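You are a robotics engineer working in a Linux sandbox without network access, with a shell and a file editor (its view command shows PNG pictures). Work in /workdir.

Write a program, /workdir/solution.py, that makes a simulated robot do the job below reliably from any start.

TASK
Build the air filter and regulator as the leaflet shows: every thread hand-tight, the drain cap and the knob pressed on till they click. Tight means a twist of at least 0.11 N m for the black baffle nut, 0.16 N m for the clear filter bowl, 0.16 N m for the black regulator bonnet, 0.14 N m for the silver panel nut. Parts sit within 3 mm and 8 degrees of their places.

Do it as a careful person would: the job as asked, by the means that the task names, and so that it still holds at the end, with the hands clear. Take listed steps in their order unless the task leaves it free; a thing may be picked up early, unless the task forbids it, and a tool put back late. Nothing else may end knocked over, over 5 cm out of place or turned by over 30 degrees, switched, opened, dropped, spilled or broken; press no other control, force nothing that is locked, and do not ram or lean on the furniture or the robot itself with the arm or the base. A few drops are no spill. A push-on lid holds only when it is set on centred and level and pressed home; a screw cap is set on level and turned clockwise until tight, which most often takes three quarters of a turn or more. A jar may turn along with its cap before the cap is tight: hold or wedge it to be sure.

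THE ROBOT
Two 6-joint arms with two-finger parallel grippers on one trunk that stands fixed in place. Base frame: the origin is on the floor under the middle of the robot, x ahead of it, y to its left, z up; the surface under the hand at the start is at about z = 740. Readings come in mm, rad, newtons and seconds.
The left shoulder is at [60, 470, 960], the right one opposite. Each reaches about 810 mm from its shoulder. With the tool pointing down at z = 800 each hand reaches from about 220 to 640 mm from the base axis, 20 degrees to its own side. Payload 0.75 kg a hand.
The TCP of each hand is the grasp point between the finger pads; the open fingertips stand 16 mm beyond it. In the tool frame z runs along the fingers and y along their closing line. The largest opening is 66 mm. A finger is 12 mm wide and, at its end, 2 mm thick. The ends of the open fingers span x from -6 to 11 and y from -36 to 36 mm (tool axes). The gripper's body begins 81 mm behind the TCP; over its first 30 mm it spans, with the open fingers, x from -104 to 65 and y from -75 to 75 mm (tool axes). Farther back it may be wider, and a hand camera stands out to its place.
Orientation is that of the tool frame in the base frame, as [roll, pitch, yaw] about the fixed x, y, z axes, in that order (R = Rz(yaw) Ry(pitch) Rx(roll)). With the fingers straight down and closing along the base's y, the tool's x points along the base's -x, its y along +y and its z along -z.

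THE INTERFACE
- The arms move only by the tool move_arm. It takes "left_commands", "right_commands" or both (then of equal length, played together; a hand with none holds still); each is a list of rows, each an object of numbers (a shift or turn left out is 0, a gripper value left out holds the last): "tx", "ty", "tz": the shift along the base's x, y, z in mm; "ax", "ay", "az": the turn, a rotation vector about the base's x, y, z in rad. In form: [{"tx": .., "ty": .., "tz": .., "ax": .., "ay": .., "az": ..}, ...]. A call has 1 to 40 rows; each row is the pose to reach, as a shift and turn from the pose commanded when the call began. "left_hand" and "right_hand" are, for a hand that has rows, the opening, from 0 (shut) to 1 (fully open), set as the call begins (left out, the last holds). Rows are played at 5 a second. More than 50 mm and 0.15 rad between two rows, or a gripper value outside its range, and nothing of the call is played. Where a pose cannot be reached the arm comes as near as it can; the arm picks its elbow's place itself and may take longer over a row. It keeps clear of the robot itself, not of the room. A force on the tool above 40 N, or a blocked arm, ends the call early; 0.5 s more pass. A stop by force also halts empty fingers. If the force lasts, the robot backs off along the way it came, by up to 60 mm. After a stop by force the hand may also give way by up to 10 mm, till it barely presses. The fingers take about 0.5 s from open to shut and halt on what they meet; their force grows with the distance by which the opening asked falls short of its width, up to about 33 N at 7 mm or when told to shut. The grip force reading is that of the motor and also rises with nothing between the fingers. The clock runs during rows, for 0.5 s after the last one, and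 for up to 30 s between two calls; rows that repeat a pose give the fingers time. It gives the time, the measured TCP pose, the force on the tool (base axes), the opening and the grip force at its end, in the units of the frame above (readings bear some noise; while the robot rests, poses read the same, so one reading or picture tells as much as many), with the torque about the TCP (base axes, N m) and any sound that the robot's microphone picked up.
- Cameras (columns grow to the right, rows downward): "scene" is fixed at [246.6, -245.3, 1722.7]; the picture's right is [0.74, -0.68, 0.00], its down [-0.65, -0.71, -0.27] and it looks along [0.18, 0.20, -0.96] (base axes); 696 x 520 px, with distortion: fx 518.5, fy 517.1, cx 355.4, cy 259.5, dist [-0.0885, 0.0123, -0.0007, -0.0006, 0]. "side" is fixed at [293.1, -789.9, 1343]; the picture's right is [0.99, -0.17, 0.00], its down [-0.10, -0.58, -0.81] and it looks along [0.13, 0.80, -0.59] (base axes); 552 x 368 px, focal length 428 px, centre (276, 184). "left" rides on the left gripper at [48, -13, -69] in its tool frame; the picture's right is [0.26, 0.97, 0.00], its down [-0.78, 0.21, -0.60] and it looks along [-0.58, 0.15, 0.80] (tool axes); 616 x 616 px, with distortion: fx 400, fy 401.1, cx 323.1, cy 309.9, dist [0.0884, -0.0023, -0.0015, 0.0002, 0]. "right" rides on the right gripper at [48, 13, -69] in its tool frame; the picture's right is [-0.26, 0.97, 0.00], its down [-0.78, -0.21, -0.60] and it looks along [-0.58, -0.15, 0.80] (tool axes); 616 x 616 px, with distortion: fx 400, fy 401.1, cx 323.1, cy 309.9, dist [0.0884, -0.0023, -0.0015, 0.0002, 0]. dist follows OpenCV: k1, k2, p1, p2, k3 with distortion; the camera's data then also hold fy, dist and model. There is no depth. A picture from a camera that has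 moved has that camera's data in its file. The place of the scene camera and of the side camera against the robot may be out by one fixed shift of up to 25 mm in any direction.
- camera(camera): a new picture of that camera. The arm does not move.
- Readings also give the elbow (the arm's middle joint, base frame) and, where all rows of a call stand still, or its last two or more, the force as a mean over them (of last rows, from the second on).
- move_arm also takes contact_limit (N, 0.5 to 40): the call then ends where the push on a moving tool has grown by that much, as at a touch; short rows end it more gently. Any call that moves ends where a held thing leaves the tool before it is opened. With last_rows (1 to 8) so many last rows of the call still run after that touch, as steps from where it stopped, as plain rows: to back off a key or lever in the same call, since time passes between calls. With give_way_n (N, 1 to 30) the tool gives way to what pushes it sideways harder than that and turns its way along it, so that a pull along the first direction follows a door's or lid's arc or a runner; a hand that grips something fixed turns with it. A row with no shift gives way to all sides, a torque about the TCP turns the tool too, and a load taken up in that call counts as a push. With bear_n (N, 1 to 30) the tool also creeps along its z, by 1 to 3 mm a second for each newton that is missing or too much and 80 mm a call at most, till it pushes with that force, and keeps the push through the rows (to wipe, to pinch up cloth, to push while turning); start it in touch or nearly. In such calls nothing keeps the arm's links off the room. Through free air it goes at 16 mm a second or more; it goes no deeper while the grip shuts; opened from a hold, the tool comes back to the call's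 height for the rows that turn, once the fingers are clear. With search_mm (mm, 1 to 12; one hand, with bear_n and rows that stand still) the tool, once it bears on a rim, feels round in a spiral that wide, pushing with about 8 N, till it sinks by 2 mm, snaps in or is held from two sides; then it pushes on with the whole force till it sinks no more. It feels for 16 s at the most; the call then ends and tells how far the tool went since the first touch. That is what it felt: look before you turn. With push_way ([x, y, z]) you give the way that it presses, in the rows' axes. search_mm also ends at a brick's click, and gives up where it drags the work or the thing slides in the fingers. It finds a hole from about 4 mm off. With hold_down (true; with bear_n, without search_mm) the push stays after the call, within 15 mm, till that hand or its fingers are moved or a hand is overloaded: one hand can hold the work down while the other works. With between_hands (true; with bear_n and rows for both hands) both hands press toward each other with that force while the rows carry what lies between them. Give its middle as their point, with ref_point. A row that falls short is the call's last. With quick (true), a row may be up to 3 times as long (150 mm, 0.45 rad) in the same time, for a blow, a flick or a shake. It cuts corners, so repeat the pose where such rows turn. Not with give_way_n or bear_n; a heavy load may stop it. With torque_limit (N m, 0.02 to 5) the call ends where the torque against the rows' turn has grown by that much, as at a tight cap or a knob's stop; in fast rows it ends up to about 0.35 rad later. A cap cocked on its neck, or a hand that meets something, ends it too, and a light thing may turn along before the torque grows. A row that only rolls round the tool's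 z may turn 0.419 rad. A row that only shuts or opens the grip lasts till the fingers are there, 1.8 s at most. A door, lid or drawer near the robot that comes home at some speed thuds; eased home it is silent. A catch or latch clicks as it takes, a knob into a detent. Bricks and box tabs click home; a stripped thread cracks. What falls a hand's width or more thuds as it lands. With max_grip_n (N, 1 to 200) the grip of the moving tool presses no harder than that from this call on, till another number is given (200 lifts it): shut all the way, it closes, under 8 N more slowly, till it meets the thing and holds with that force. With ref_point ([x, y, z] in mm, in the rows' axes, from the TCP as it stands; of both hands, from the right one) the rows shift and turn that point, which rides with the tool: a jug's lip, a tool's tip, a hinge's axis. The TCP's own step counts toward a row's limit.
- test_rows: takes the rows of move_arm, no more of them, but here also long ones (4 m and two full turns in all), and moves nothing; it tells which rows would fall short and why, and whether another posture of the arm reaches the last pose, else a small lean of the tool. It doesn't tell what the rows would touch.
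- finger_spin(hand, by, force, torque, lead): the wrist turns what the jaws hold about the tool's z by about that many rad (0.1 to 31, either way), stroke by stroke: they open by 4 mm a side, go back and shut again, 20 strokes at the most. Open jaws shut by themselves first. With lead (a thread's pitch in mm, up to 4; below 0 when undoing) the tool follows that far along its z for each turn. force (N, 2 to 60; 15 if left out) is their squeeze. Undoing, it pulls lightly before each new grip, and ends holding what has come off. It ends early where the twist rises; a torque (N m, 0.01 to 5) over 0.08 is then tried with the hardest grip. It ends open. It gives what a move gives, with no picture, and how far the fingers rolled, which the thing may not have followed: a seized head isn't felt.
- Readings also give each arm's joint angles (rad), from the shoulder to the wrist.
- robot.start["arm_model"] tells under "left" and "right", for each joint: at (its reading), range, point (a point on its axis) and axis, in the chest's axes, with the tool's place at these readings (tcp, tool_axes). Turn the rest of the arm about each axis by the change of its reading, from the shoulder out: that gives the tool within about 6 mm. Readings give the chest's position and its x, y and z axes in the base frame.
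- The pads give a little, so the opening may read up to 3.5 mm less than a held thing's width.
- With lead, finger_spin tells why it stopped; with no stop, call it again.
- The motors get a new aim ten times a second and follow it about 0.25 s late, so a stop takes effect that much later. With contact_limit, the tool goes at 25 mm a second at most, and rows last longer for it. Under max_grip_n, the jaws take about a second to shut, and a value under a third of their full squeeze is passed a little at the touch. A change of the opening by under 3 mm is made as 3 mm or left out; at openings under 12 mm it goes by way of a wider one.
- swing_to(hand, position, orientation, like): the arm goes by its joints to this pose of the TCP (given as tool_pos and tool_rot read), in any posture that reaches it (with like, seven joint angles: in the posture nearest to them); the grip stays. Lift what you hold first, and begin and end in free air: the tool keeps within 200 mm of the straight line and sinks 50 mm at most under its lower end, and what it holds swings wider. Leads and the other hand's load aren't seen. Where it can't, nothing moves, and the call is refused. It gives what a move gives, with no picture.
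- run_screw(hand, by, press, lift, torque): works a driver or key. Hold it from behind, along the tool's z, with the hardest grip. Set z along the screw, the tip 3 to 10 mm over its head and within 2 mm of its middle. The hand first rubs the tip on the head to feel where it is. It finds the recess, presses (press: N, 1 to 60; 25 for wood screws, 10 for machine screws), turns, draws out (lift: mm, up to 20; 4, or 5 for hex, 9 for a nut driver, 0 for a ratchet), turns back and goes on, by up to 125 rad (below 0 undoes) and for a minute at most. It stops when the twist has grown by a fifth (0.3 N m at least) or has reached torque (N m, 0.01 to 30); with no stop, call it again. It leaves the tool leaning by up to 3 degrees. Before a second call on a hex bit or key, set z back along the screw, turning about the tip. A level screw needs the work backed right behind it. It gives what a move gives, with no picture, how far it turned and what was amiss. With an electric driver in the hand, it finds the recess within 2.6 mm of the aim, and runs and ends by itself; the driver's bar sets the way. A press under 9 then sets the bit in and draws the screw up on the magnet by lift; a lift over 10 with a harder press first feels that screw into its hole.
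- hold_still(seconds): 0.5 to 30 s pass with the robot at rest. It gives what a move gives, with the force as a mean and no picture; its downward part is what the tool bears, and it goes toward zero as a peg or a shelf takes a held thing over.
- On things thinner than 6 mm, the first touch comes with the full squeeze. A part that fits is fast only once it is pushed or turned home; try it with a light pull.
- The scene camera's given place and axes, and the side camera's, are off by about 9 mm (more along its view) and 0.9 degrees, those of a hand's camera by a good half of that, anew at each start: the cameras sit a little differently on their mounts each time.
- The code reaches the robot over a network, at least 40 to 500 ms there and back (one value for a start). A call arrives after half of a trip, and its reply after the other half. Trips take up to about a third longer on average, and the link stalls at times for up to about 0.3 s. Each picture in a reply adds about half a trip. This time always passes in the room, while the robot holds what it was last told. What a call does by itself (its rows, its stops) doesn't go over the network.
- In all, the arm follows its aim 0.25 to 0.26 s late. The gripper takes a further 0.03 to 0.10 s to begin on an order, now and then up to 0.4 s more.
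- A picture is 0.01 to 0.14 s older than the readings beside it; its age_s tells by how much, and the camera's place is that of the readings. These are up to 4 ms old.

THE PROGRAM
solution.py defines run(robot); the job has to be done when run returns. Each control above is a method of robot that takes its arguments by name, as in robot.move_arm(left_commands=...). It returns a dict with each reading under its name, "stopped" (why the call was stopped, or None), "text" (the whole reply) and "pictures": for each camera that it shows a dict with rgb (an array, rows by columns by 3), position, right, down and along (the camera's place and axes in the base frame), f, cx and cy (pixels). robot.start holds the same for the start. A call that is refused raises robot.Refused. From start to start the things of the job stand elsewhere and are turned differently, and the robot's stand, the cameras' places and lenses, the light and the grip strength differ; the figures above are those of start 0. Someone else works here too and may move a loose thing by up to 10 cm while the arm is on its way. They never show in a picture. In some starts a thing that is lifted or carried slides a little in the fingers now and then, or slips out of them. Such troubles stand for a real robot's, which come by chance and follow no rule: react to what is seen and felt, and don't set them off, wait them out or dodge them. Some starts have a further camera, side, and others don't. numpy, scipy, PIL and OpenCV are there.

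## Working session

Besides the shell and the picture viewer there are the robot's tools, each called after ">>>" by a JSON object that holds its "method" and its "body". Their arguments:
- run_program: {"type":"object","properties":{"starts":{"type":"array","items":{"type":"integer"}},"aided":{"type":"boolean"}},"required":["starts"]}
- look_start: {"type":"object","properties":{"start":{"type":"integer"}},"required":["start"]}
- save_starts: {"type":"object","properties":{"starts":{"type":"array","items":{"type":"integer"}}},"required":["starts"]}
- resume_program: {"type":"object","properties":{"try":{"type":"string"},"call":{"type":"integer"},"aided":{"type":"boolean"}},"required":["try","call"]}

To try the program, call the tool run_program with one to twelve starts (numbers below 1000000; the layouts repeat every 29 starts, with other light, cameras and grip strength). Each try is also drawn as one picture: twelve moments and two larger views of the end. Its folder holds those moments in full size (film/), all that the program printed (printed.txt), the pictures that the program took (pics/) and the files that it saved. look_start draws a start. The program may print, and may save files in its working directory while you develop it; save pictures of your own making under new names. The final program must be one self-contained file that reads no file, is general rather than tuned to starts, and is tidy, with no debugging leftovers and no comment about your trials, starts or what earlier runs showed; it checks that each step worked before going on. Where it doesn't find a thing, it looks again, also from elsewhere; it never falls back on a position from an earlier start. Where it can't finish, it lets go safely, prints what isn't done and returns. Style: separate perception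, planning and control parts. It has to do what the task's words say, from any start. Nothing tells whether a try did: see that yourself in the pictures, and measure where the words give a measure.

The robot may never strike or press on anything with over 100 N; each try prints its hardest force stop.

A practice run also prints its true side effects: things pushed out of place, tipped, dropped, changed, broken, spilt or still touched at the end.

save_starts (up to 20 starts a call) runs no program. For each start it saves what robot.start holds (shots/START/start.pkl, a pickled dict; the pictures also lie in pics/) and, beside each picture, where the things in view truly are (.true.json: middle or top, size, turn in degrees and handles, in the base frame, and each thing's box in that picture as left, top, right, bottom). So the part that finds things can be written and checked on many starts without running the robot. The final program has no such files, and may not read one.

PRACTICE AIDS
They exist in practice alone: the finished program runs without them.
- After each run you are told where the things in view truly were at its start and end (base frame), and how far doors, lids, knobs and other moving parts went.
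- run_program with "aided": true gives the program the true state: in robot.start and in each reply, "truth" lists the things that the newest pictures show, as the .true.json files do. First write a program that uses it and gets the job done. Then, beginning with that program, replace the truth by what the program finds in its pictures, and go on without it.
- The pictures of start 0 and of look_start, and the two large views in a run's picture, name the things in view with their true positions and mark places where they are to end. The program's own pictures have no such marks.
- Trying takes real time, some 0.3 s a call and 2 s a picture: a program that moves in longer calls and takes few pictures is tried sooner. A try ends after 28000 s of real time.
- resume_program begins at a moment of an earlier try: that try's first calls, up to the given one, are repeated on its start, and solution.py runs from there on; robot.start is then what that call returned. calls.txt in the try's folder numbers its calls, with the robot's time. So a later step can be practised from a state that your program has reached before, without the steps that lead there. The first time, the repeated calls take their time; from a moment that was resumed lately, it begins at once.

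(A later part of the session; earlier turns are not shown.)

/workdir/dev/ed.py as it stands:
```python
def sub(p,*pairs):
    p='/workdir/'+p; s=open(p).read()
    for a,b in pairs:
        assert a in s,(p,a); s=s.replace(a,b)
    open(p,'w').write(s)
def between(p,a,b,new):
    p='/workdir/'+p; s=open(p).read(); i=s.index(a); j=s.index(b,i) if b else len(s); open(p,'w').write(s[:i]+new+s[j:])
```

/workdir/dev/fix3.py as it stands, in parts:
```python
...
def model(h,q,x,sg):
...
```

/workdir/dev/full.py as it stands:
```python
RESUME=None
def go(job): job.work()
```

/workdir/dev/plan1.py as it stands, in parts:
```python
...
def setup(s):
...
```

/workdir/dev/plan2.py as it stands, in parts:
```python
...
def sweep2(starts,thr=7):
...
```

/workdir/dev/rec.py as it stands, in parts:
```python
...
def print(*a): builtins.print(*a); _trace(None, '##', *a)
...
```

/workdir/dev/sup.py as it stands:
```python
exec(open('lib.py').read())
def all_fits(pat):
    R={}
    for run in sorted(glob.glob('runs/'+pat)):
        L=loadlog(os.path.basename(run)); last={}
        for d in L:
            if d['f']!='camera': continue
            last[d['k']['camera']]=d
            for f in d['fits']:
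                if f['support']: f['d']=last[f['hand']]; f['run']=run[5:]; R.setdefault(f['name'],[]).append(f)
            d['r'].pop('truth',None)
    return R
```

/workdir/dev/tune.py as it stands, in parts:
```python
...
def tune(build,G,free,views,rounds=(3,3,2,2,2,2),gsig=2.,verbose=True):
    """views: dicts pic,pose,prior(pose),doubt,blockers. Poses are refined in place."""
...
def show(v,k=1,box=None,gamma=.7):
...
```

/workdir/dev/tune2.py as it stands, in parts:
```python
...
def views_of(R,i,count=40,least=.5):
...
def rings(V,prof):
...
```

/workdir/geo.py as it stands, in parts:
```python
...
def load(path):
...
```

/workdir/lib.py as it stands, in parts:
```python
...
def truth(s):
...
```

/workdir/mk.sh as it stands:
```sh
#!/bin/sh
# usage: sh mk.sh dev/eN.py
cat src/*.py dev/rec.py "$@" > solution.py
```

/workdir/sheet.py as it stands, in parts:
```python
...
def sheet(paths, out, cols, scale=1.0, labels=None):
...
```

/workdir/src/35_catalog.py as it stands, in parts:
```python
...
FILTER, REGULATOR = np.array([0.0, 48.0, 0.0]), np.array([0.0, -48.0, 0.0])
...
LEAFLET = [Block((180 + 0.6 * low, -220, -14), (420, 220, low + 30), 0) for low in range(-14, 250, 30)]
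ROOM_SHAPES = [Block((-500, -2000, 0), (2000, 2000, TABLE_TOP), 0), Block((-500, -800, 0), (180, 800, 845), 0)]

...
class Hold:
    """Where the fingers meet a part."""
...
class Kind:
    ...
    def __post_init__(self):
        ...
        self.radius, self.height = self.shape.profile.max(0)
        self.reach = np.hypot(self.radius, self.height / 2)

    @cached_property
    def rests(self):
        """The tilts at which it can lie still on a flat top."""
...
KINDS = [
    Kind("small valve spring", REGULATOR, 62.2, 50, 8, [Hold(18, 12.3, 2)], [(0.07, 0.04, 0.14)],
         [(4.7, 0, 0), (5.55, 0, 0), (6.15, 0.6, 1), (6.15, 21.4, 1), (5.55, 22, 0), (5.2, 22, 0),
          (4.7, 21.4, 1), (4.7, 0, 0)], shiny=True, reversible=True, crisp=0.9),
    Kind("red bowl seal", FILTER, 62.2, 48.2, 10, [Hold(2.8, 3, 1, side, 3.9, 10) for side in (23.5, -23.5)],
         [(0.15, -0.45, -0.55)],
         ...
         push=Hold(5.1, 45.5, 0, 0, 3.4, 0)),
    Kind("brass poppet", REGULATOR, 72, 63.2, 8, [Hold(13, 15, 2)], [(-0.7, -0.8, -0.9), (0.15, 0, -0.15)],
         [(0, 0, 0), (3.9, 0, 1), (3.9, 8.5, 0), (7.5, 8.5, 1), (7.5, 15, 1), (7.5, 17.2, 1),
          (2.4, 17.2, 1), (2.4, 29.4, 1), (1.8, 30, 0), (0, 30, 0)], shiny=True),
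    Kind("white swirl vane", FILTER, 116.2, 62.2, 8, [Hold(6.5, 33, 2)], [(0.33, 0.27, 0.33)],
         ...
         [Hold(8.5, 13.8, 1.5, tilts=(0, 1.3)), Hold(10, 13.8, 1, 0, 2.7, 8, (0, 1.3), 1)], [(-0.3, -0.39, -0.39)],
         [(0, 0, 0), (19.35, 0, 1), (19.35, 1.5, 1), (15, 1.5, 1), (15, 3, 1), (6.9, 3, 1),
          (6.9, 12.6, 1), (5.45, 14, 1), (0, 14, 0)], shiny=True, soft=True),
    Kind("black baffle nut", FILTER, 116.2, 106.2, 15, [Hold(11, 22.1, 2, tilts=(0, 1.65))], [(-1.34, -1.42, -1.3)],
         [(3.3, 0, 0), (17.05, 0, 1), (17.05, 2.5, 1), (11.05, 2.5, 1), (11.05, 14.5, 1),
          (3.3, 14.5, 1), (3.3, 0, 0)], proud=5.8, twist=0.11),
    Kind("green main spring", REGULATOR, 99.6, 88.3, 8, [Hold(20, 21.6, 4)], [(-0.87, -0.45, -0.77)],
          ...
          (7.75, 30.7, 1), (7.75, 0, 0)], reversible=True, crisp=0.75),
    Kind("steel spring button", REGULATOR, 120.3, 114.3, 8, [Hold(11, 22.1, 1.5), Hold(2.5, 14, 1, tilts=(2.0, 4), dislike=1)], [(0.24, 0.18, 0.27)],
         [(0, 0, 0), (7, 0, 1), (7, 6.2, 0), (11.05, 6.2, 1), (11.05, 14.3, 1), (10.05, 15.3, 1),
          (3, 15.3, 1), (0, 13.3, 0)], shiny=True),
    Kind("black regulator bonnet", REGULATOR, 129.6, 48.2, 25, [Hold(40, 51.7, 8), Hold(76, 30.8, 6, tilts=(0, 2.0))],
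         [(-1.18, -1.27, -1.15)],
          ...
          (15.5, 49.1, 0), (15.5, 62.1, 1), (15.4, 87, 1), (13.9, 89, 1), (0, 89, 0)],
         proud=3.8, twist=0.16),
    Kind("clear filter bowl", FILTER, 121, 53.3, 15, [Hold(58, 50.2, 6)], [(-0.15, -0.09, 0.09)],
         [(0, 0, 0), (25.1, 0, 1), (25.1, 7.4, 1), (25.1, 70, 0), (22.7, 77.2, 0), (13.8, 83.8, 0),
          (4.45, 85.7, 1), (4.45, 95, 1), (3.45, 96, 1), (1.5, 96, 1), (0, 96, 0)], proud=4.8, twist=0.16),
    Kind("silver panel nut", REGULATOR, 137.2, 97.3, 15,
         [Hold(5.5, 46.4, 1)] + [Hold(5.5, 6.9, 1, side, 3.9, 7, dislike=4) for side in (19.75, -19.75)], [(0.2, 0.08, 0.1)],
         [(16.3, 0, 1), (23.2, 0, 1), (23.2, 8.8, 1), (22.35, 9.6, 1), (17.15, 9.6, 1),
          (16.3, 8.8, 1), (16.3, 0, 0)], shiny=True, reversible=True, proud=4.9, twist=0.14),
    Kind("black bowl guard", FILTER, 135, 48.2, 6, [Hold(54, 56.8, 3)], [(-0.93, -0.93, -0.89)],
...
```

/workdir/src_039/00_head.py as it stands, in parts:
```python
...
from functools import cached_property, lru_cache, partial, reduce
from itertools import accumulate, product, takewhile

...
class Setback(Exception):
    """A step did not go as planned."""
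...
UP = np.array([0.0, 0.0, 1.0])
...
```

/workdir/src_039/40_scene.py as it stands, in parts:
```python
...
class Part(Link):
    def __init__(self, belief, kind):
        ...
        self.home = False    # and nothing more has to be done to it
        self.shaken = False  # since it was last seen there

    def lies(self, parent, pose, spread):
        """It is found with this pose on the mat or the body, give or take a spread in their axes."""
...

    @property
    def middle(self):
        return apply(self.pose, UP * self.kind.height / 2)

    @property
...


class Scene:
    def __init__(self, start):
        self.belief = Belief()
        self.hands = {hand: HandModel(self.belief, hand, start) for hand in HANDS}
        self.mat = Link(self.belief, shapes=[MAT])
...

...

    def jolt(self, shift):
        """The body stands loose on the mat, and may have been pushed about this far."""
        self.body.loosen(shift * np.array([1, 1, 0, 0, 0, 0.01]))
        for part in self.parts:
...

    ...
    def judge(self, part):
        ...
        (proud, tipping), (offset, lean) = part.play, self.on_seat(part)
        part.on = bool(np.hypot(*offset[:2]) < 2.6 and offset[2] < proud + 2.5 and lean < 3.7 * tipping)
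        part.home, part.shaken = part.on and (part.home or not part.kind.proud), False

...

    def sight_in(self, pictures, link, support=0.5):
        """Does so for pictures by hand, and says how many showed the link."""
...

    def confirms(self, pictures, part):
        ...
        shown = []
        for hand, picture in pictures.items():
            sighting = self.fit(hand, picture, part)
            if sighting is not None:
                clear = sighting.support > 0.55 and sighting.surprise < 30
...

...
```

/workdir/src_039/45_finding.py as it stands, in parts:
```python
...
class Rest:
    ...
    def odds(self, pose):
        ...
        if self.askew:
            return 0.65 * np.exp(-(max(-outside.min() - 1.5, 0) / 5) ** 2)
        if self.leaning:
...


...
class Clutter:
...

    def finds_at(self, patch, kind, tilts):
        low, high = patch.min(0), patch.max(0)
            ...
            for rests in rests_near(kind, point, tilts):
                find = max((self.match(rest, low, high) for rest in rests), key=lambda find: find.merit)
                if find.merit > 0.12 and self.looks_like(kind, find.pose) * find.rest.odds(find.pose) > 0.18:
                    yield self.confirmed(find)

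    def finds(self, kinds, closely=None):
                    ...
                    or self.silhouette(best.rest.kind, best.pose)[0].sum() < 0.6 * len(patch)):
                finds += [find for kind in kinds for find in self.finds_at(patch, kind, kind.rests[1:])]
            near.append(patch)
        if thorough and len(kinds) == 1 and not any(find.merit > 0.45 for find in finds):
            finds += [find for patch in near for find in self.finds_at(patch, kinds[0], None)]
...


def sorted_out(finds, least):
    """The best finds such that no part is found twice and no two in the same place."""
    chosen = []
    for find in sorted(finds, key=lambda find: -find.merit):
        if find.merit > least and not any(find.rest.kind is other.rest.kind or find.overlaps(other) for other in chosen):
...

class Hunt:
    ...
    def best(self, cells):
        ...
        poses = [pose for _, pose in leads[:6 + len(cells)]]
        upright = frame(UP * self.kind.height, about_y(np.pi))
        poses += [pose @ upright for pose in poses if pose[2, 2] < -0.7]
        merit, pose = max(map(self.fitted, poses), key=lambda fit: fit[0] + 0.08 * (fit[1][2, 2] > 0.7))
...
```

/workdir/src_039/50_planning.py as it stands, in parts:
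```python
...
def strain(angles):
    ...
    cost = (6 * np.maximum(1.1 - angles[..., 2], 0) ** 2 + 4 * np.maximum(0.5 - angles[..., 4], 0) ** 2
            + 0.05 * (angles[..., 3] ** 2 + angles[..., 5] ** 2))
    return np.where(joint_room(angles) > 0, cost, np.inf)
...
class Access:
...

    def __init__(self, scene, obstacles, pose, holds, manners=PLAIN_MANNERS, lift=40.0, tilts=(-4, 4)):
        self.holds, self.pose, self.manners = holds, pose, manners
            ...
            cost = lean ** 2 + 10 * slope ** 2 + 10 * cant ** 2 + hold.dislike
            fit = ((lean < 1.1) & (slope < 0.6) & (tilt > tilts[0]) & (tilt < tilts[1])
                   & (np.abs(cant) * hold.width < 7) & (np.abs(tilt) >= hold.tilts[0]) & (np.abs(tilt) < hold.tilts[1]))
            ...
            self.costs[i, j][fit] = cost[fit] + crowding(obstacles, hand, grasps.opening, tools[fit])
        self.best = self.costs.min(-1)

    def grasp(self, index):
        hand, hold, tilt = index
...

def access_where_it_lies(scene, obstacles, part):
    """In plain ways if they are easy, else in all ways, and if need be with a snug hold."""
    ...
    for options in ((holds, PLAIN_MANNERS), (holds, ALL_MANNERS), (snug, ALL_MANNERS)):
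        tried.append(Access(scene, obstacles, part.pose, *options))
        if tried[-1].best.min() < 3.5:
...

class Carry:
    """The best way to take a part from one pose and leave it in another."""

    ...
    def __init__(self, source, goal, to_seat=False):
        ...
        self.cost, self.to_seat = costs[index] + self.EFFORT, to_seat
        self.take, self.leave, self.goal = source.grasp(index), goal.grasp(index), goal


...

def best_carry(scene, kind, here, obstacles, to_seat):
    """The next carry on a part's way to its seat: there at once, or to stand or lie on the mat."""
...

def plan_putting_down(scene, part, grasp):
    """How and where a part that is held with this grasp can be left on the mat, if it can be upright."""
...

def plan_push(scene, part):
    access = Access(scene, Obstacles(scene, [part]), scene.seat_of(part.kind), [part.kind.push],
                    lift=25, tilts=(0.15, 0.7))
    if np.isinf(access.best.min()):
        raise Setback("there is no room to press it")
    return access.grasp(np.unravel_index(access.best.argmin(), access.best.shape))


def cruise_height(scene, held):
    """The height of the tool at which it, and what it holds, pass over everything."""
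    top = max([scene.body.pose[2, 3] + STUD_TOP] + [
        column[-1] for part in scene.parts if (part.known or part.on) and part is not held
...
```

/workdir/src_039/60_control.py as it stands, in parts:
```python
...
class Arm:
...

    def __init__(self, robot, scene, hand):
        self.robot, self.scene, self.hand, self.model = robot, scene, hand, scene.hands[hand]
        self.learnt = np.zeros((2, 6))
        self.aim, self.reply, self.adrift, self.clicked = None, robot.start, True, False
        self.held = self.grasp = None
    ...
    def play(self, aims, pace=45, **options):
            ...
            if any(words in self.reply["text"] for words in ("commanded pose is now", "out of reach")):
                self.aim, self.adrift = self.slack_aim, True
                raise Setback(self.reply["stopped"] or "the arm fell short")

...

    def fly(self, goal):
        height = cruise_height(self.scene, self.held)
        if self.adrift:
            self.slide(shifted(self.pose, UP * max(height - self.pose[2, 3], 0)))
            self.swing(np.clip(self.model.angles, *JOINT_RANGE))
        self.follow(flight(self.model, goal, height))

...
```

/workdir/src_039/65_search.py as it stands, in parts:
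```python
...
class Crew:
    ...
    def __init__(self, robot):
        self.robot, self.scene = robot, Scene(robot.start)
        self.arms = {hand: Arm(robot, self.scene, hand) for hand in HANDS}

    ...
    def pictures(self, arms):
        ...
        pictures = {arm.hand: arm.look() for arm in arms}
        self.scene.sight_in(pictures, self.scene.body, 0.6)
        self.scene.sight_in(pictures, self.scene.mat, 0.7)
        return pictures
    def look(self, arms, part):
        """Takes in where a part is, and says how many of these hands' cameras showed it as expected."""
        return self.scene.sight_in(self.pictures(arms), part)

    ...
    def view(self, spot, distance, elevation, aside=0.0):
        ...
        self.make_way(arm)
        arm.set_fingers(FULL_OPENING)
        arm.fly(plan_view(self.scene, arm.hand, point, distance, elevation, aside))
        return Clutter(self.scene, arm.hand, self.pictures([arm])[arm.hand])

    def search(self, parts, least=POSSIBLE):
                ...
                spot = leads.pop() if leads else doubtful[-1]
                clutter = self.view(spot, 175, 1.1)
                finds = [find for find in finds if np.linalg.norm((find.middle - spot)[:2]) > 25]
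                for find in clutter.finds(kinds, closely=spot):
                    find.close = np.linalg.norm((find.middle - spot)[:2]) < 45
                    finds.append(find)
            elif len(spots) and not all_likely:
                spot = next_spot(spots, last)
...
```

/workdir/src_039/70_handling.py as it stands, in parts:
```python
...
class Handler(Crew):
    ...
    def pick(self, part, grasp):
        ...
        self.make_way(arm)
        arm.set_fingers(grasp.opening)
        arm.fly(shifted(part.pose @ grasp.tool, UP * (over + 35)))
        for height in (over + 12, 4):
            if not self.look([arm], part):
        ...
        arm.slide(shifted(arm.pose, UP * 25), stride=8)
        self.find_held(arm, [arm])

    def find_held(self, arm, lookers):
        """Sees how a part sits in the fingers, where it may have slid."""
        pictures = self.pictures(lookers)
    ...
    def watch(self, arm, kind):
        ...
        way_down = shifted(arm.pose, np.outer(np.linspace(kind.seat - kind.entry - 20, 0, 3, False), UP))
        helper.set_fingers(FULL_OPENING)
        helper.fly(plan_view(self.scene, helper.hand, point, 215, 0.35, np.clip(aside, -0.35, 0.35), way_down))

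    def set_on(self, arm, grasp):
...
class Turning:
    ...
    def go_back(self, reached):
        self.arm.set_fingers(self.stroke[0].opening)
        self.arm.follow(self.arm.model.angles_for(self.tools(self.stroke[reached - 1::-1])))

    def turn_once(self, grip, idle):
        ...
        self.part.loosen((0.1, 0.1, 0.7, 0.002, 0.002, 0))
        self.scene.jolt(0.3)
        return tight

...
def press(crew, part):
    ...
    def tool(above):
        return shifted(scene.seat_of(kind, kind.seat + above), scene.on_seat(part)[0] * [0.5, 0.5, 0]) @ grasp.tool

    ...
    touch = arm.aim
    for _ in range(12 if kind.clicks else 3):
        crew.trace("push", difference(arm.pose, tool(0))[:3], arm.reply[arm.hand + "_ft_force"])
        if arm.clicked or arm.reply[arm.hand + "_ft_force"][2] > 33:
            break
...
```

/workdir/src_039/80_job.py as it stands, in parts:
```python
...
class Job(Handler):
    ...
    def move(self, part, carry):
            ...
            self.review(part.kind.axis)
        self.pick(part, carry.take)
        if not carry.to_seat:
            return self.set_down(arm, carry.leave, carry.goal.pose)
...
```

View /workdir/v/a.png

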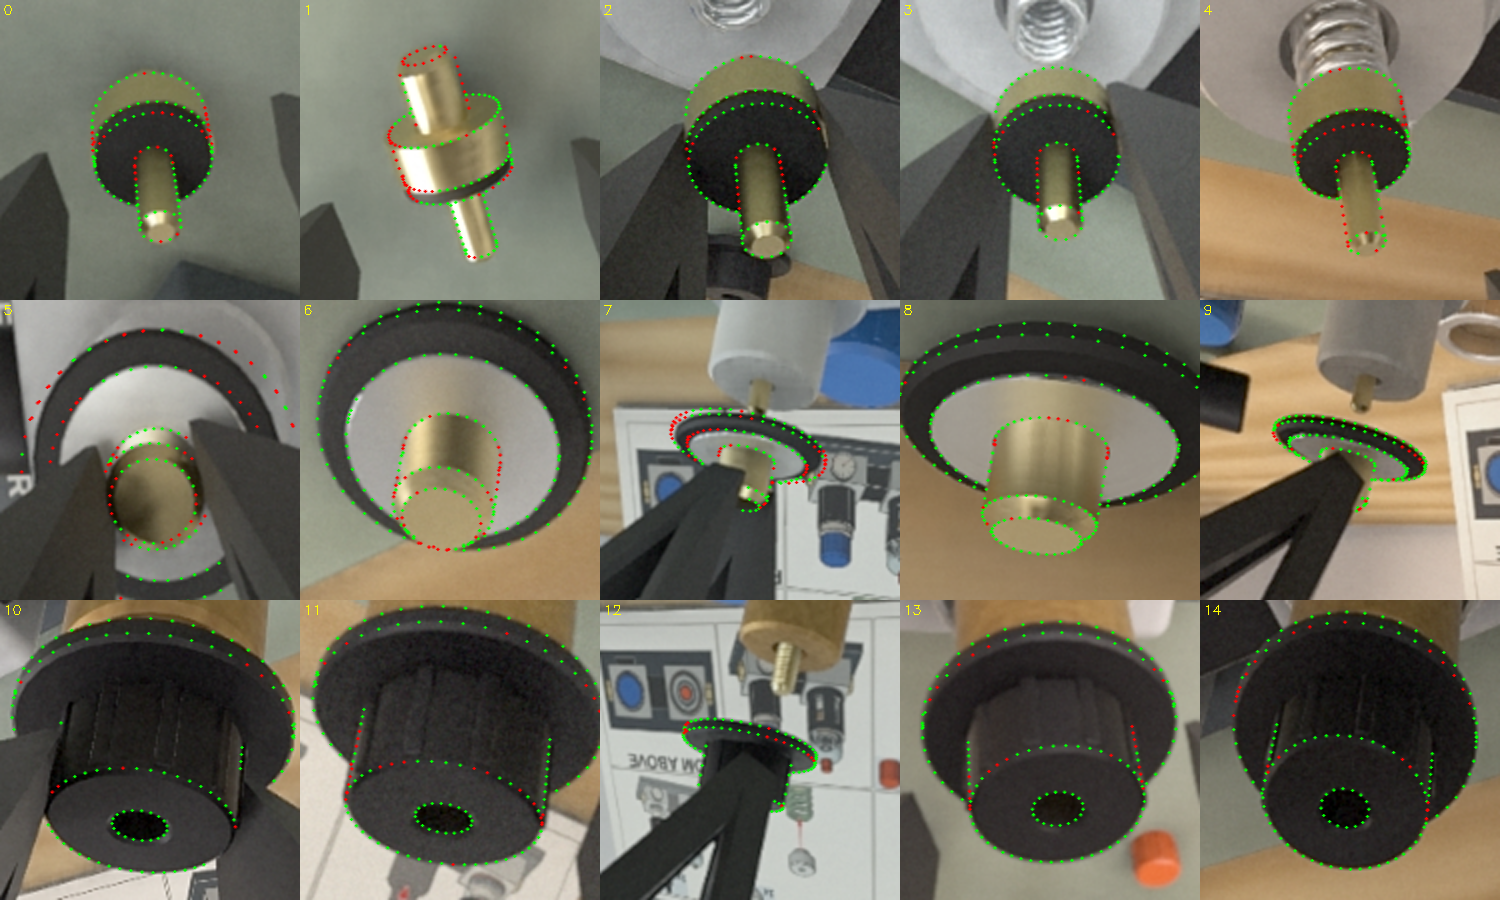

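```bash
cd /workdir && cat > /tmp/a.py <<'E'
exec(open('dev/tune2.py').read())
R=pickle.load(open('/tmp/R.pkl','rb'))
print({k.split()[-1]:t['size'] for k,t in truth(0).items()})
def go(i,prof,G):
    n=KINDS[i].name
    R2={n:[f for f in R[n] if unit(f['pose'][:3,3])@f['pose'][:3,2]>-0.5]}; print(len(R2[n]))
    for f in R2[n]: f['px']=np.zeros((99,2))
    V=views_of(R2,i,50,.45)
    tune(lambda g:[Turned(prof(g))],G,list(G),V,verbose=False,rounds=(4,4,3,3,2,2,2)); print({k:round(float(v),2) for k,v in G.items()}); rings(V,prof(type('g',(),G)))
    return sorted(V,key=lambda v:-len(v['px']))[:10:2]
V2=go(2,lambda g:[(0,g.z0,0),(g.a-g.c,g.z0,1),(g.a,g.z0+g.c,1),(g.a,8.8,0),(7.7,8.8,1),(7.7,g.z2,1),(7.5,g.z3,1),(g.s,g.z3,1),(g.s,g.h-.6,1),(g.s-.6,g.h,0),(0,g.h,0)],dict(z0=1.2,a=3.9,c=.6,z2=15,z3=17.1,s=2.4,h=29.8))
V9=go(9,lambda g:[(0,g.z0,0),(g.a-g.c,g.z0,1),(g.a,g.z0+g.c,1),(g.a,6.2,0),(11.05,6.2,1),(11.05,g.h-1,1),(10.05,g.h,1),(3,g.h,1),(0,13.3,0)],dict(z0=0.2,a=7.,c=.8,h=15.3))
def crop(v,h):
    c=v['px'].mean(0).astype(int); return show(v,2,(*(c-h),*(c+h)))
sheet([crop(v,75) for V in (V2,V9) for v in V],'v/a.png',5,1)
E
python3 - < /tmp/a.py
```

```text
{'seal': [50.0, 50.0, 5.0], 'vane': [33.0, 31.0, 12.0], 'element': [26.0, 25.0, 32.0], 'guard': [57.0, 57.0, 60.0], 'spring': [22.0, 21.0, 32.0], 'poppet': [16.0, 16.0, 30.0], 'seat': [28.0, 28.0, 23.0], 'diaphragm': [39.0, 37.0, 15.0], 'button': [22.0, 22.0, 15.0], 'nut': [46.0, 46.0, 10.0], 'bowl': [50.0, 50.0, 96.0], 'cap': [18.0, 18.0, 15.0], 'bonnet': [53.0, 53.0, 89.0], 'knob': [43.0, 43.0, 31.0]}
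78
{'z0': 1.26, 'a': 3.67, 'c': 0.05, 'z2': 15.05, 'z3': 16.95, 's': 2.38, 'h': 29.66}
(3.6,1.3) 0.69/9 (3.7,1.3) 0.69/9 (7.7,8.8) 0.80/11 (7.7,15.0) 0.90/9 (7.5,16.9) 0.82/13 (2.4,16.9) 0.67/3 (2.4,29.1) 0.76/5 sides 0.81/16 all 0.80
65
{'z0': 0.22, 'a': 6.93, 'c': 1.37, 'h': 15.33}
(5.6,0.2) 0.80/7 (6.9,1.6) 0.76/10 (11.1,6.2) 0.82/17 (11.1,14.3) 0.82/16 (10.1,15.3) 0.83/21 (3.0,15.3) 0.78/6 sides 0.82/7 all 0.81
```

View /workdir/v/a.png

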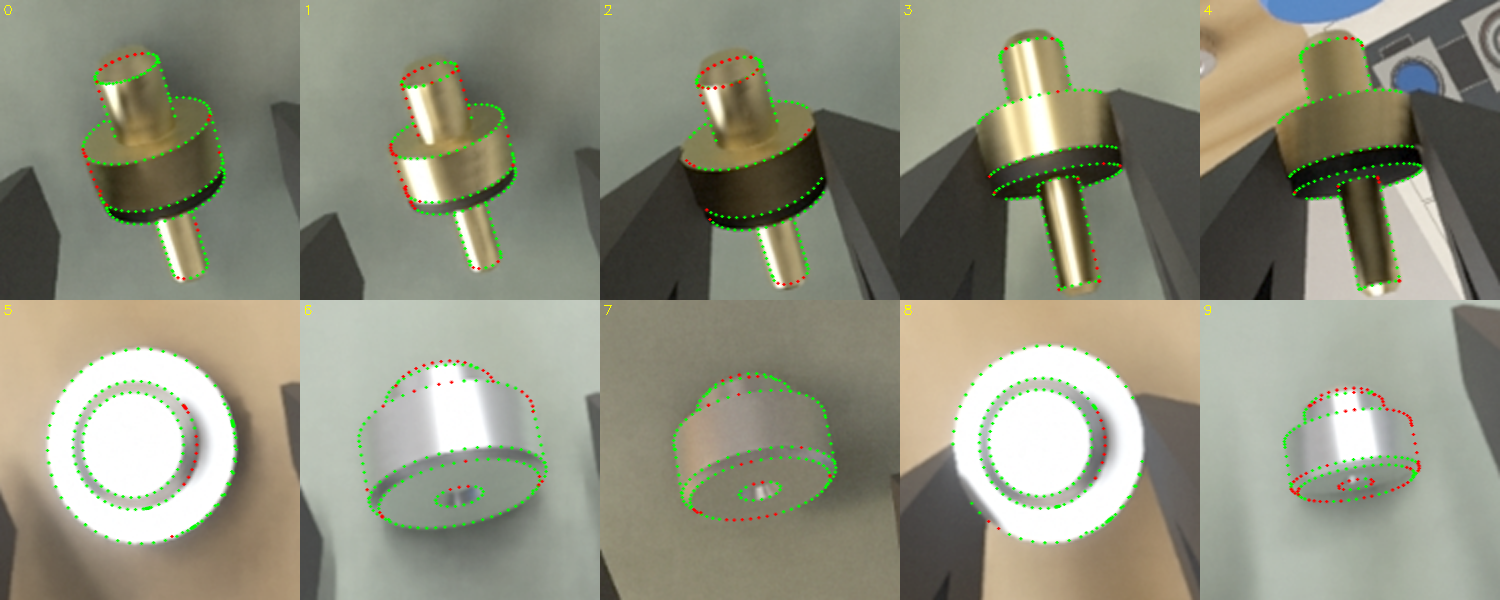

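```bash
cd /workdir && cat > /tmp/e.py <<'E'
exec(open('dev/ed.py').read())
sub('src/35_catalog.py',
 ('Block((-500, -800, 0), (180, 800, 845), 0)','Block((-500, -800, 0), (190, 800, 850), 0)'),
 ('''[(0, 0, 0), (3.9, 0, 1), (3.9, 8.5, 0), (7.5, 8.5, 1), (7.5, 15, 1), (7.5, 17.2, 1),
          (2.4, 17.2, 1), (2.4, 29.4, 1), (1.8, 30, 0), (0, 30, 0)], shiny=True),''',
  '''[(0, 0, 0), (2.6, 0, 0), (3.75, 1.3, 1), (3.75, 8.8, 0), (7.7, 8.8, 1), (7.7, 15.05, 1), (7.5, 17.05, 1),
          (2.4, 17.05, 1), (2.4, 29.15, 1), (1.7, 30, 0), (0, 30, 0)], shiny=True, crisp=0.95),'''),
 ('Hold(13, 15, 2)','Hold(13, 15.4, 2)'),
 ('''[(0, 0, 0), (19.35, 0, 1), (19.35, 1.5, 1), (15, 1.5, 1), (15, 3, 1), (6.9, 3, 1),
          (6.9, 12.6, 1), (5.45, 14, 1), (0, 14, 0)]''',
  '''[(0, 0, 0), (19.35, 0, 1), (19.35, 1.25, 1), (15.05, 1.25, 0), (15.05, 2.75, 1), (6.95, 2.75, 1),
          (6.95, 12.15, 1), (5.45, 14.15, 1), (0, 14.15, 0)]'''),
 ('''[(3.3, 0, 0), (17.05, 0, 1), (17.05, 2.5, 1), (11.05, 2.5, 1), (11.05, 14.5, 1),
          (3.3, 14.5, 1), (3.3, 0, 0)], proud=5.8''',
  '''[(3.25, 0, 0), (17.1, 0, 1), (17.1, 2, 1), (11.1, 2, 0), (11.1, 14.3, 1),
          (3.25, 14.3, 1), (3.25, 0, 0)], proud=6.0'''),
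 ('''    Kind("steel spring button", REGULATOR, 120.3, 114.3, 8, [Hold(11, 22.1, 1.5), Hold(2.5, 14, 1, tilts=(2.0, 4), dislike=1)], [(0.24, 0.18, 0.27)],
         [(0, 0, 0), (7, 0, 1), (7, 6.2, 0), (11.05, 6.2, 1), (11.05, 14.3, 1), (10.05, 15.3, 1),
          (3, 15.3, 1), (0, 13.3, 0)], shiny=True),''',
  '''    Kind("steel spring button", REGULATOR, 120.3, 114.3, 8,
         [Hold(11, 22.1, 1.5), Hold(2.5, 14, 1, tilts=(2.0, 4), dislike=1)], [(0.24, 0.18, 0.27)],
         [(0, 0, 0), (5.55, 0, 1), (6.95, 1.5, 1), (6.95, 6.2, 0), (11.05, 6.2, 1), (11.05, 14.3, 1),
          (10.05, 15.3, 1), (3, 15.3, 1), (0, 13.3, 0)], shiny=True, crisp=0.9),'''),
 ('REGULATOR, 129.6, 48.2, 25,','REGULATOR, 129.6, 48.3, 25,'),('proud=3.8, twist','proud=3.7, twist'),
 ('FILTER, 121, 53.3,','FILTER, 121, 53.8,'),('proud=4.8, twist','proud=4.3, twist'),
 ('REGULATOR, 137.2, 97.3,','REGULATOR, 137.2, 97.8,'),('proud=4.9, twist','proud=4.6, twist'))

sub('src/40_scene.py',
 ('''        self.shaken = False  # since it was last seen there
''','''        self.shaken = False  # since it was last seen there
        self.missed = []     # tool poses with which it could not be taken
'''),
 ('''    @property
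    def middle(self):
        return apply(self.pose, UP * self.kind.height / 2)
''','''    def reverse(self):
        """Takes its other end for its top."""
        signs, covariance = np.tile([-1, 1, -1], 2), self.belief.covariance
        self.offset, self.correction = self.offset @ self.correction @ self.kind.reversal, np.eye(4)
        covariance[self.slot] *= signs[:, None]
        covariance[:, self.slot] *= signs

    @property
    def middle(self):
        return apply(self.pose, UP * self.kind.height / 2)
'''),
 ('''        part.on = bool(np.hypot(*offset[:2]) < 2.6 and offset[2] < proud + 2.5 and lean < 3.7 * tipping)
''','''        centred = np.hypot(*offset[:2]) < (8 if part.kind.twist else 2.6)
        part.on = bool(centred and offset[2] < proud + 2.5 and lean < 3.7 * tipping)
'''),
 ('''    def sight_in(self, pictures, link, support=0.5):''',
  '''    def sight_body(self, hand, picture):
        """Takes in where the body is. Where it shows much better a little way off, it has been pushed."""
        near = self.fit(hand, picture, self.body)
        if near is None:
            return
        if near.merit < 0.7 and near.samples > 80:
            unshaken = self.belief.covariance.copy()
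            self.body.loosen(5 * self.SLIDE)
            far = self.fit(hand, picture, self.body)
            if far is not None and far.merit > max(0.7, near.merit + 0.1):
                near = far
                self.jolt(0)
            else:
                self.belief.covariance = unshaken
        if near.support > 0.6 and near.surprise < 30:
            self.belief.absorb(self.hands[hand].camera, self.body, near)

    def sight_in(self, pictures, link, support=0.5):'''),
 ('''class Scene:
''','''class Scene:
    SLIDE = np.array([1, 1, 0, 0, 0, 0.01])  # of the body on the mat

'''),
 ('shift * np.array([1, 1, 0, 0, 0, 0.01])','shift * self.SLIDE'))
sub('src/35_catalog.py',('''        self.reach = np.hypot(self.radius, self.height / 2)
''','''        self.reach = np.hypot(self.radius, self.height / 2)
        self.reversal = frame(UP * self.height, about_y(np.pi))
'''))
sub('src/45_finding.py',
 ('''        upright = frame(UP * self.kind.height, about_y(np.pi))
        poses += [pose @ upright for''','''        poses += [pose @ self.kind.reversal for'''),
 ('return 0.65 * np.exp','return 0.55 * np.exp'),
 ('def finds_at(self, patch, kind, tilts):','def finds_at(self, patch, kind, tilts, count=1):'),
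 ('''                find = max((self.match(rest, low, high) for rest in rests), key=lambda find: find.merit)
                if find.merit > 0.12 and self.looks_like(kind, find.pose) * find.rest.odds(find.pose) > 0.18:
                    yield self.confirmed(find)
''','''                for find in best_first(self.match(rest, low, high) for rest in rests)[:count]:
                    if find.merit > 0.12 and self.looks_like(kind, find.pose) * find.rest.odds(find.pose) > 0.16:
                        yield self.confirmed(find)
'''),
 ('''                finds += [find for kind in kinds for find in self.finds_at(patch, kind, kind.rests[1:])]
''','''                finds += [find for kind in kinds
                          for find in self.finds_at(patch, kind, kind.rests[1:], 3 if thorough else 1)]
'''),
 ('''def sorted_out(finds, least):''','''def best_first(finds):
    return sorted(finds, key=lambda find: -find.merit)


def borne_out(finds, clutter):
    """The best of some finds, each judged anew by what another view shows of it."""
    return [replace(find, merit=max(find.merit / 2, 1.4 * np.sqrt(find.merit * clutter.confirmed(find).merit)))
            for find in best_first(finds)[:8]]


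def sorted_out(finds, least):'''),
 ('for find in sorted(finds, key=lambda find: -find.merit):','for find in best_first(finds):'))

sub('src/50_planning.py',
 ('''            + 0.05 * (angles[..., 3] ** 2 + angles[..., 5] ** 2))''',
  '''            + 0.05 * (angles[..., 3] ** 2 + angles[..., 5] ** 2) + 20 * np.maximum(np.abs(angles[..., 5]) - 2.6, 0) ** 2)'''),
 ('''        self.best = self.costs.min(-1)

    def grasp''','''        self.best = self.costs.min(-1)

    def grasp'''),
 ('manners=PLAIN_MANNERS, lift=40.0, tilts=(-4, 4)):','manners=PLAIN_MANNERS, lift=40.0, tilts=(-4, 4), shunned=()):'),
 ('''            fit = ((lean < 1.1)''','''            for tool in shunned:
                cost += 3 * np.exp(-np.square((tools - tool) * [2, 2, 2, 0.05]).sum((-1, -2)))
            fit = ((lean < 1.1)'''),
 ('''def access_where_it_lies(scene, obstacles, part):''','''def access_where_it_lies(scene, obstacles, part, pose):'''),
 ('Access(scene, obstacles, part.pose, *options))','Access(scene, obstacles, pose, *options, shunned=part.missed))'),
 ('''class Carry:
''','''def ways_to_take(scene, obstacles, part):
    """The access to a part, and if it lies and is the same at both ends, that from its other end too."""
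    poses = [part.pose] + [part.pose @ part.kind.reversal] * int(part.kind.reversible and part.pose[2, 2] < 0.7)
    return [access_where_it_lies(scene, obstacles, part, pose) for pose in poses]


class Carry:
'''),
 ('''        self.take, self.leave, self.goal = source.grasp(index), goal.grasp(index), goal
''','''        self.source, self.take, self.goal, self.leave = source, source.grasp(index), goal, goal.grasp(index)
'''))
between('src/50_planning.py','def best_carry(','def plan_putting_down','''def best_carry(scene, kind, sources, obstacles, to_seat):
    """The next carry on a part's way to its seat: there at once, or to stand or lie on the mat."""
    access, least = partial(Access, scene, obstacles, holds=kind.holds), min(source.best.min() for source in sources)
    if np.isinf(least):
        return None
    seat = access(scene.seat_of(kind, kind.seat + kind.proud), lift=kind.entry - kind.seat + 15, tilts=(-0.3, 0.9))
    totals = {carry: carry.cost for carry in (Carry(source, seat, to_seat) for source in sources if to_seat)}
    stands = []
    for rotations, count, enough in (([np.eye(3)], 5, 5), (on_its_side(kind), 3, 11)):
        if min(totals.values(), default=np.inf) < least + enough:
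            break
        places = [access(pose) for pose in free_places(scene, obstacles, kind, rotations, count)]
        for source, place in product(sources, places):
            onward = [Carry(place, stand).cost + Carry(stand, seat).cost for stand in stands]
            carry = Carry(source, place)
            totals[carry] = carry.cost + min(Carry(place, seat).cost, place.best.min() + 14, *onward)
        stands = places
    return min((carry for carry in totals if np.isfinite(carry.cost)), key=totals.get, default=None)


def plan_carry(scene, part, to_seat=True):
    obstacles = Obstacles(scene, [part])
    return best_carry(scene, part.kind, ways_to_take(scene, obstacles, part), obstacles, to_seat)


def plan_clearing(scene, part):
    """A carry that takes a part from where the growing assembly would come to bar it, if it lies there."""
    before = scene.parts[:scene.parts.index(part)]
    later = Access(scene, Obstacles(scene, [part, *before], before), part.pose, part.kind.holds).best.min()
    if later < 3.5:
        return None
    sources = ways_to_take(scene, Obstacles(scene, [part]), part)
    if sources[0].best.min() > later - 0.5:
        return None
    return best_carry(scene, part.kind, sources, Obstacles(scene, [part], before), to_seat=False)


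''')
between('src/50_planning.py','def plan_push(','def cruise_height','''def plan_push(scene, part):
    """The grasp that presses a part down. Where it leans, a finger comes down on its higher side."""
    access = Access(scene, Obstacles(scene, [part]), scene.seat_of(part.kind), [part.kind.push],
                    lift=25, tilts=(0.15, 0.7))
    if np.isinf(access.best.min()):
        raise Setback("there is no room to press it")
    access.costs += 60 * (about_z(SPINS)[:, :, 0] @ part.seen_from(scene.body)[:3, 2]) ** 2
    return access.grasp(np.unravel_index(access.costs.argmin(), access.costs.shape)[:3])


''')

sub('src/60_control.py',
 ('''    def __init__(self, robot, scene, hand):
        self.robot, self.scene, self.hand, self.model = robot, scene, hand, scene.hands[hand]
''','''    def __init__(self, crew, hand):
        self.crew, self.robot, self.scene = crew, crew.robot, crew.scene
        self.hand, self.model = hand, crew.scene.hands[hand]
'''),
 ('self.aim, self.reply, self.adrift, self.clicked = None, robot.start, True, False','self.aim, self.reply, self.adrift, self.clicked = None, self.robot.start, True, False'),
 ('''                self.aim, self.adrift = self.slack_aim, True
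''','''                for arm in self.crew.arms.values():
                    arm.aim, arm.adrift = arm.slack_aim, True
'''),
 ('''    def fly(self, goal):
        height = cruise_height(self.scene, self.held)
        if self.adrift:
            self.slide(shifted(self.pose, UP * max(height - self.pose[2, 3], 0)))
            self.swing(np.clip(self.model.angles, *JOINT_RANGE))
''','''    def fly(self, goal, opening=None):
        """Goes over everything to a goal. The fingers are set on the way, where they are clear of all things."""
        height = cruise_height(self.scene, self.held)
        to_set = opening is not None and abs(opening - self.model.opening) >= 1
        if (self.adrift or to_set) and self.pose[2, 3] < height - 10:
            self.follow(flight(self.model, shifted(self.pose, UP * (height - self.pose[2, 3])), height), rest=0, learn=0)
        if self.adrift:
            self.swing(np.clip(self.model.angles, *JOINT_RANGE))
        if to_set:
            self.set_fingers(opening)
'''))
sub('src/65_search.py',
 ('Arm(robot, self.scene, hand)','Arm(self, hand)'),
 ('''        self.scene.sight_in(pictures, self.scene.body, 0.6)
''','''        for hand, picture in pictures.items():
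            self.scene.sight_body(hand, picture)
'''),
 ('return self.scene.sight_in(self.pictures(arms), part)','return self.scene.sight_in(self.pictures(arms), part, 0.47)'),
 ('''        arm.set_fingers(FULL_OPENING)
        arm.fly(plan_view(self.scene, arm.hand, point, distance, elevation, aside))
        return Clutter(self.scene, arm.hand, self.pictures([arm])[arm.hand])
''','''        arm.fly(plan_view(self.scene, arm.hand, point, distance, elevation, aside * SENSE[arm.hand]), FULL_OPENING)
        return Clutter(self.scene, arm.hand, self.pictures([arm])[arm.hand])

    def finds_near(self, spot, kinds):
        """Looks closely at a spot, and from a second side unless what lies there is plain."""
        first = self.view(spot, 175, 1.1)
        finds = first.finds(kinds, closely=spot)
        if 0.03 < max((find.merit for find in finds), default=0) < self.SURE:
            second = self.view(spot, 165, 0.8, next(self.sides))
            finds = borne_out(finds, second) + borne_out(second.finds(kinds, closely=spot), first)
        return [replace(find, close=np.linalg.norm((find.middle - spot)[:2]) < 45) for find in finds]
'''),
 ('''        self.robot, self.scene = robot, Scene(robot.start)
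''','''        self.robot, self.scene, self.sides = robot, Scene(robot.start), cycle((-0.9, 0.9, -0.5, 0.5, 1.2))
'''),
 ('''                clutter = self.view(spot, 175, 1.1)
                finds = [find for find in finds if np.linalg.norm((find.middle - spot)[:2]) > 25]
                for find in clutter.finds(kinds, closely=spot):
                    find.close = np.linalg.norm((find.middle - spot)[:2]) < 45
                    finds.append(find)
''','''                finds = [find for find in finds if np.linalg.norm((find.middle - spot)[:2]) > 25]
                finds += self.finds_near(spot, kinds)
'''),
 ('''            arm.set_fingers(FULL_OPENING)
            arm.fly(plan_view(self.scene, hand, point, distance, elevation, aside * SENSE[hand]))
''','''            arm.fly(plan_view(self.scene, hand, point, distance, elevation, aside * SENSE[hand]), FULL_OPENING)
'''))
sub('src/00_head.py',('accumulate, product','accumulate, cycle, product'))
sub('src/70_handling.py',
 ('''        arm.set_fingers(grasp.opening)
        arm.fly(shifted(part.pose @ grasp.tool, UP * (over + 35)))
''','''        part.missed.append(part.pose @ grasp.tool)
        arm.fly(shifted(part.pose @ grasp.tool, UP * (over + 35)), grasp.opening)
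'''),
 ('''        self.find_held(arm, [arm])

''','''        self.find_held(arm, [arm])
        part.missed.pop()

'''),
 ('''        helper.set_fingers(FULL_OPENING)
        helper.fly(plan_view(self.scene, helper.hand, point, 215, 0.35, np.clip(aside, -0.35, 0.35), way_down))
''','''        view = plan_view(self.scene, helper.hand, point, 215, 0.35, np.clip(aside, -0.35, 0.35), way_down)
        helper.fly(view, FULL_OPENING)
'''),
 ('''        arm.set_fingers(self.stroke[0].opening)
        arm.fly(self.tools(self.stroke, clear)[0])
''','''        arm.fly(self.tools(self.stroke, clear)[0], self.stroke[0].opening)
'''),
 ('''        self.scene.jolt(0.3)
        return tight''','''        self.scene.jolt(0.6)
        return tight'''),
 ('scene.on_seat(part)[0] * [0.5, 0.5, 0])','scene.on_seat(part)[0] * [1, 1, 0])'),
 ('''    arm.set_fingers(grasp.opening)
    arm.fly(tool(kind.proud + 25))
''','''    arm.fly(tool(kind.proud + 25), grasp.opening)
'''),
 ('''    for _ in range(12 if kind.clicks else 3):
''','''    for count in range(20 if kind.clicks else 6):
'''),
 ('''        if arm.clicked or arm.reply''','''        down = count > 1 and difference(arm.pose, tool(0))[2] < 1.5
        if (arm.clicked if kind.clicks else down) or arm.reply'''))
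sub('src/80_job.py',
 ('''        self.pick(part, carry.take)
''','''        if carry.source.pose[:3, 2] @ part.pose[:3, 2] < 0:
            part.reverse()
        self.pick(part, carry.take)
'''))
E
python3 - < /tmp/e.py; cat dev/plan2.py; cat dev/fake2.py | head -60
```

```text
exec(open('dev/plan1.py').read())
def show(r): return ">".join("%s%d%s%s/%.0f"%(x.take.hand[0],round(np.degrees(x.take.tilt)),"c%d"%round(np.degrees(x.take.cant)) if x.take.cant else "","w" if x.take.hold.dislike else "",x.cost) for x in r)
def sweep2(starts,thr=7):
  for s in starts:
    sc,o=setup(s); out=[]; t0=time.time(); nm=lambda p:p.kind.name.split()[-2][:2]+p.kind.name.split()[-1][:4]
    for p in sc.parts:
        r=plan_clearing(sc,p)
        if r: out.append('['+nm(p)+':'+show([r])+']'); p.put(None,r.goal.pose,0)
    t1=time.time()
    for p in sc.parts:
        R=[]
        while len(R)<5:
            r=plan_carry(sc,p)
            if r is None: out.append(nm(p)+':NONE'); break
            R.append(r); p.put(None,r.goal.pose,0)
            if r.to_seat: break
        if len(R)>1 or R and R[0].cost>thr: out.append(nm(p)+':'+show(R))
        p.put(None,sc.seat_of(p.kind),0)
    print(s,o,'%.0f+%.0fs'%(t1-t0,time.time()-t1),' '.join(out),flush=True)
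# kinematic dry run with an oracle in place of vision
exec(open('dev/fake.py').read().split("G['Scene'].sight=")[0])
S=int(os.environ.get('S',0)); T=truth(S); o=np.array(T['clear filter bowl']['centre'][:2])-[540,190]
def sight(self,hand,picture,link,support=0.5):
    if isinstance(link,G['Part']) and link.on and link.kind.twist and link.offset[2,3]>link.kind.seat: link.offset=shifted(link.offset,-1.0*UP)
    return True
G['Scene'].sight=sight
def afar(self,pic): self.mat.put(None,frame((490+o[0],-15+o[1],754)),0); return True
G['Scene'].sight_body_from_afar=afar
def search(self,parts,least=0):
    for p in parts:
        if not p.known: p.lies(self.scene.mat,inverse(self.scene.body.pose)@truth_pose(T[p.kind.name],p.kind),(1,)*6)
        else: self.view(apply(inverse(self.scene.body.pose),p.middle)*[1,1,0],175,1.1)
    return True
G['Scene'].confirms=lambda *a:True
G['Crew'].search=search
G['Clutter']=lambda *a:type('C',(),dict(mat_colour=0))
G['Arm'].grips=lambda *a:True
f=Fake(S); G['run'](f); print(f.calls,f.rows)
```

```bash
cd /workdir && nproc; free -g | head -2; echo "G['Scene'].sight_body=lambda *a:None" > /tmp/ins.txt && sed -i "/^G\['Scene'\].confirms/r /tmp/ins.txt" dev/fake2.py && sh mk.sh dev/full.py && (S=2 timeout 500 python3 - < dev/fake2.py | tail -5); (cat > /tmp/a.py <<'E'
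exec(open('dev/plan2.py').read()); sweep2([2,5,10,11,16,19,23,24,25,26,27,28])
E
timeout 400 python3 - < /tmp/a.py)
```

```text
2
               total        used        free      shared  buff/cache   available
Mem:               3           0           3           0           0           3
The clear filter bowl is down and turns no farther, but its twist could not be felt.
The silver panel nut is down and turns no farther, but its twist could not be felt.
All parts are home.
calls 1194 real 71 cpu 71 MB 273
893 6070
2 [ 0. 50.] 26+21s [vaspri:r62w/7]
5 [50.  0.] 42+27s [panut:r-40c-24w/23]
10 [  50. -100.] 18+44s [bldiap:r25c12/5] rebonn:r90/2>r40/3
11 [0. 0.] 54+25s [panut:r-27/7]
16 [  50. -100.] 19+34s [bldiap:r-30c-24w/12] rebonn:r115/2>r40/3
19 [0. 0.] 31+21s [rebonn:l118w/11]
23 [  0. -50.] 13+17s [banut:r45/7]
```

```bash
cd /workdir && cat > /tmp/e.py <<'E'
exec(open('dev/ed.py').read())
between('src/50_planning.py','def ways_to_take','class Carry','''def either_way(part):
    """A part's pose, and the reverse one too if it lies and is the same at both ends."""
    return [part.pose] + [part.pose @ part.kind.reversal] * int(part.kind.reversible and part.pose[2, 2] < 0.7)


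''')
sub('src/50_planning.py',
 ('''    return best_carry(scene, part.kind, ways_to_take(scene, obstacles, part), obstacles, to_seat)
''','''    sources = [access_where_it_lies(scene, obstacles, part, pose) for pose in either_way(part)]
    return best_carry(scene, part.kind, sources, obstacles, to_seat)
'''),
 ('''    later = Access(scene, Obstacles(scene, [part, *before], before), part.pose, part.kind.holds).best.min()
    if later < 3.5:
        return None
    sources = ways_to_take(scene, Obstacles(scene, [part]), part)
    if sources[0].best.min() > later - 0.5:
''','''    now, then = Obstacles(scene, [part]), Obstacles(scene, [part, *before], before)
    later = min(Access(scene, then, pose, part.kind.holds).best.min() for pose in either_way(part))
    if later < 3.5:
        return None
    sources = [access_where_it_lies(scene, now, part, pose) for pose in either_way(part)]
    if min(source.best.min() for source in sources) > later - 0.5:
'''),
 ('(on_its_side(kind), 3, 11)','(on_its_side(kind), 3, 7.5)'))
E
python3 - < /tmp/e.py; cat > /tmp/a.py <<'E'
exec(open('dev/plan2.py').read()); sweep2(eval(os.environ['SS']))
E
(SS=[2,19,24,25] timeout 560 python3 - < /tmp/a.py > /tmp/o1 &  SS=[26,27,28,11] timeout 560 python3 - < /tmp/a.py > /tmp/o2; wait); cat /tmp/o1 /tmp/o2; sh mk.sh dev/full.py; rm -rf src_040; cp -r src src_040
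```

```text
2 [ 0. 50.] 20+14s [vaspri:r62w/7]
19 [0. 0.] 21+15s [rebonn:l118w/11]
24 [  0. -50.] 17+59s panut:r12c12w/11>r10/2
25 [50.  0.] 10+46s panut:r40w/13>r25/2
26 [  0. -50.] 8+13s 
27 [50.  0.] 8+12s maspri:NONE
28 [ 0. 50.] 11+44s panut:l55w/12>l45/3
11 [0. 0.] 34+15s [panut:r-27/7]
```

```bash
cd /workdir && cat > /tmp/a.py <<'E'
exec(open('dev/plan2.py').read())
sc,o=setup(2); p=sc.parts[0]; O=Obstacles(sc,[p])
for pose in either_way(p):
    A=Access(sc,O,pose,p.kind.holds); print(pose[:3,3],pose[:3,2],{int(round(np.degrees(t))):round(float(c),1) for t,c in zip(TILTS,A.best[1,0]) if np.isfinite(c)})
    for spin in (0,np.pi):
      for t in (90,-90):
        g=Grasp('right',p.kind.holds[0],np.radians(t),spin); T=pose@g.tool
        if T[2,2]<-.5:
            pts,w=gripper_skin('right',round(g.opening)); d=O.distance(apply(T,pts))-w; i=d.argmin(); q=joints_for('right',T)
            print(t,q,strain(q),d[i],pts[i],apply(T,pts[i]))
E
python3 - < /tmp/a.py
```

```text
[ 283.81 -175.    746.  ] [0.02 1.   0.  ] {}
90 [ 0.95  0.51  1.95  0.    0.68 -0.6 ] 0.017947710789944556 -8.1000244140625 [  7.2 -13.   17. ] [ 297.05 -161.13  744.  ]
-90 [ 0.95  0.5   1.97 -0.    0.68  2.54] 0.3214906489934055 -8.1000244140625 [ 7.2 13.  17. ] [ 297.22 -151.33  744.  ]
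[ 284.19 -153.    746.  ] [-0.02 -1.   -0.  ] {}
-90 [ 0.93  0.48  2.    0.    0.66 -0.62] 0.01942001620749538 -8.1000244140625 [  7.2 -13.   17. ] [ 296.77 -177.12  744.  ]
90 [0.92 0.47 2.02 0.   0.65 2.51] 0.3152900596667905 -8.1000244140625 [ 7.2 13.  17. ] [ 296.94 -167.33  744.  ]
```

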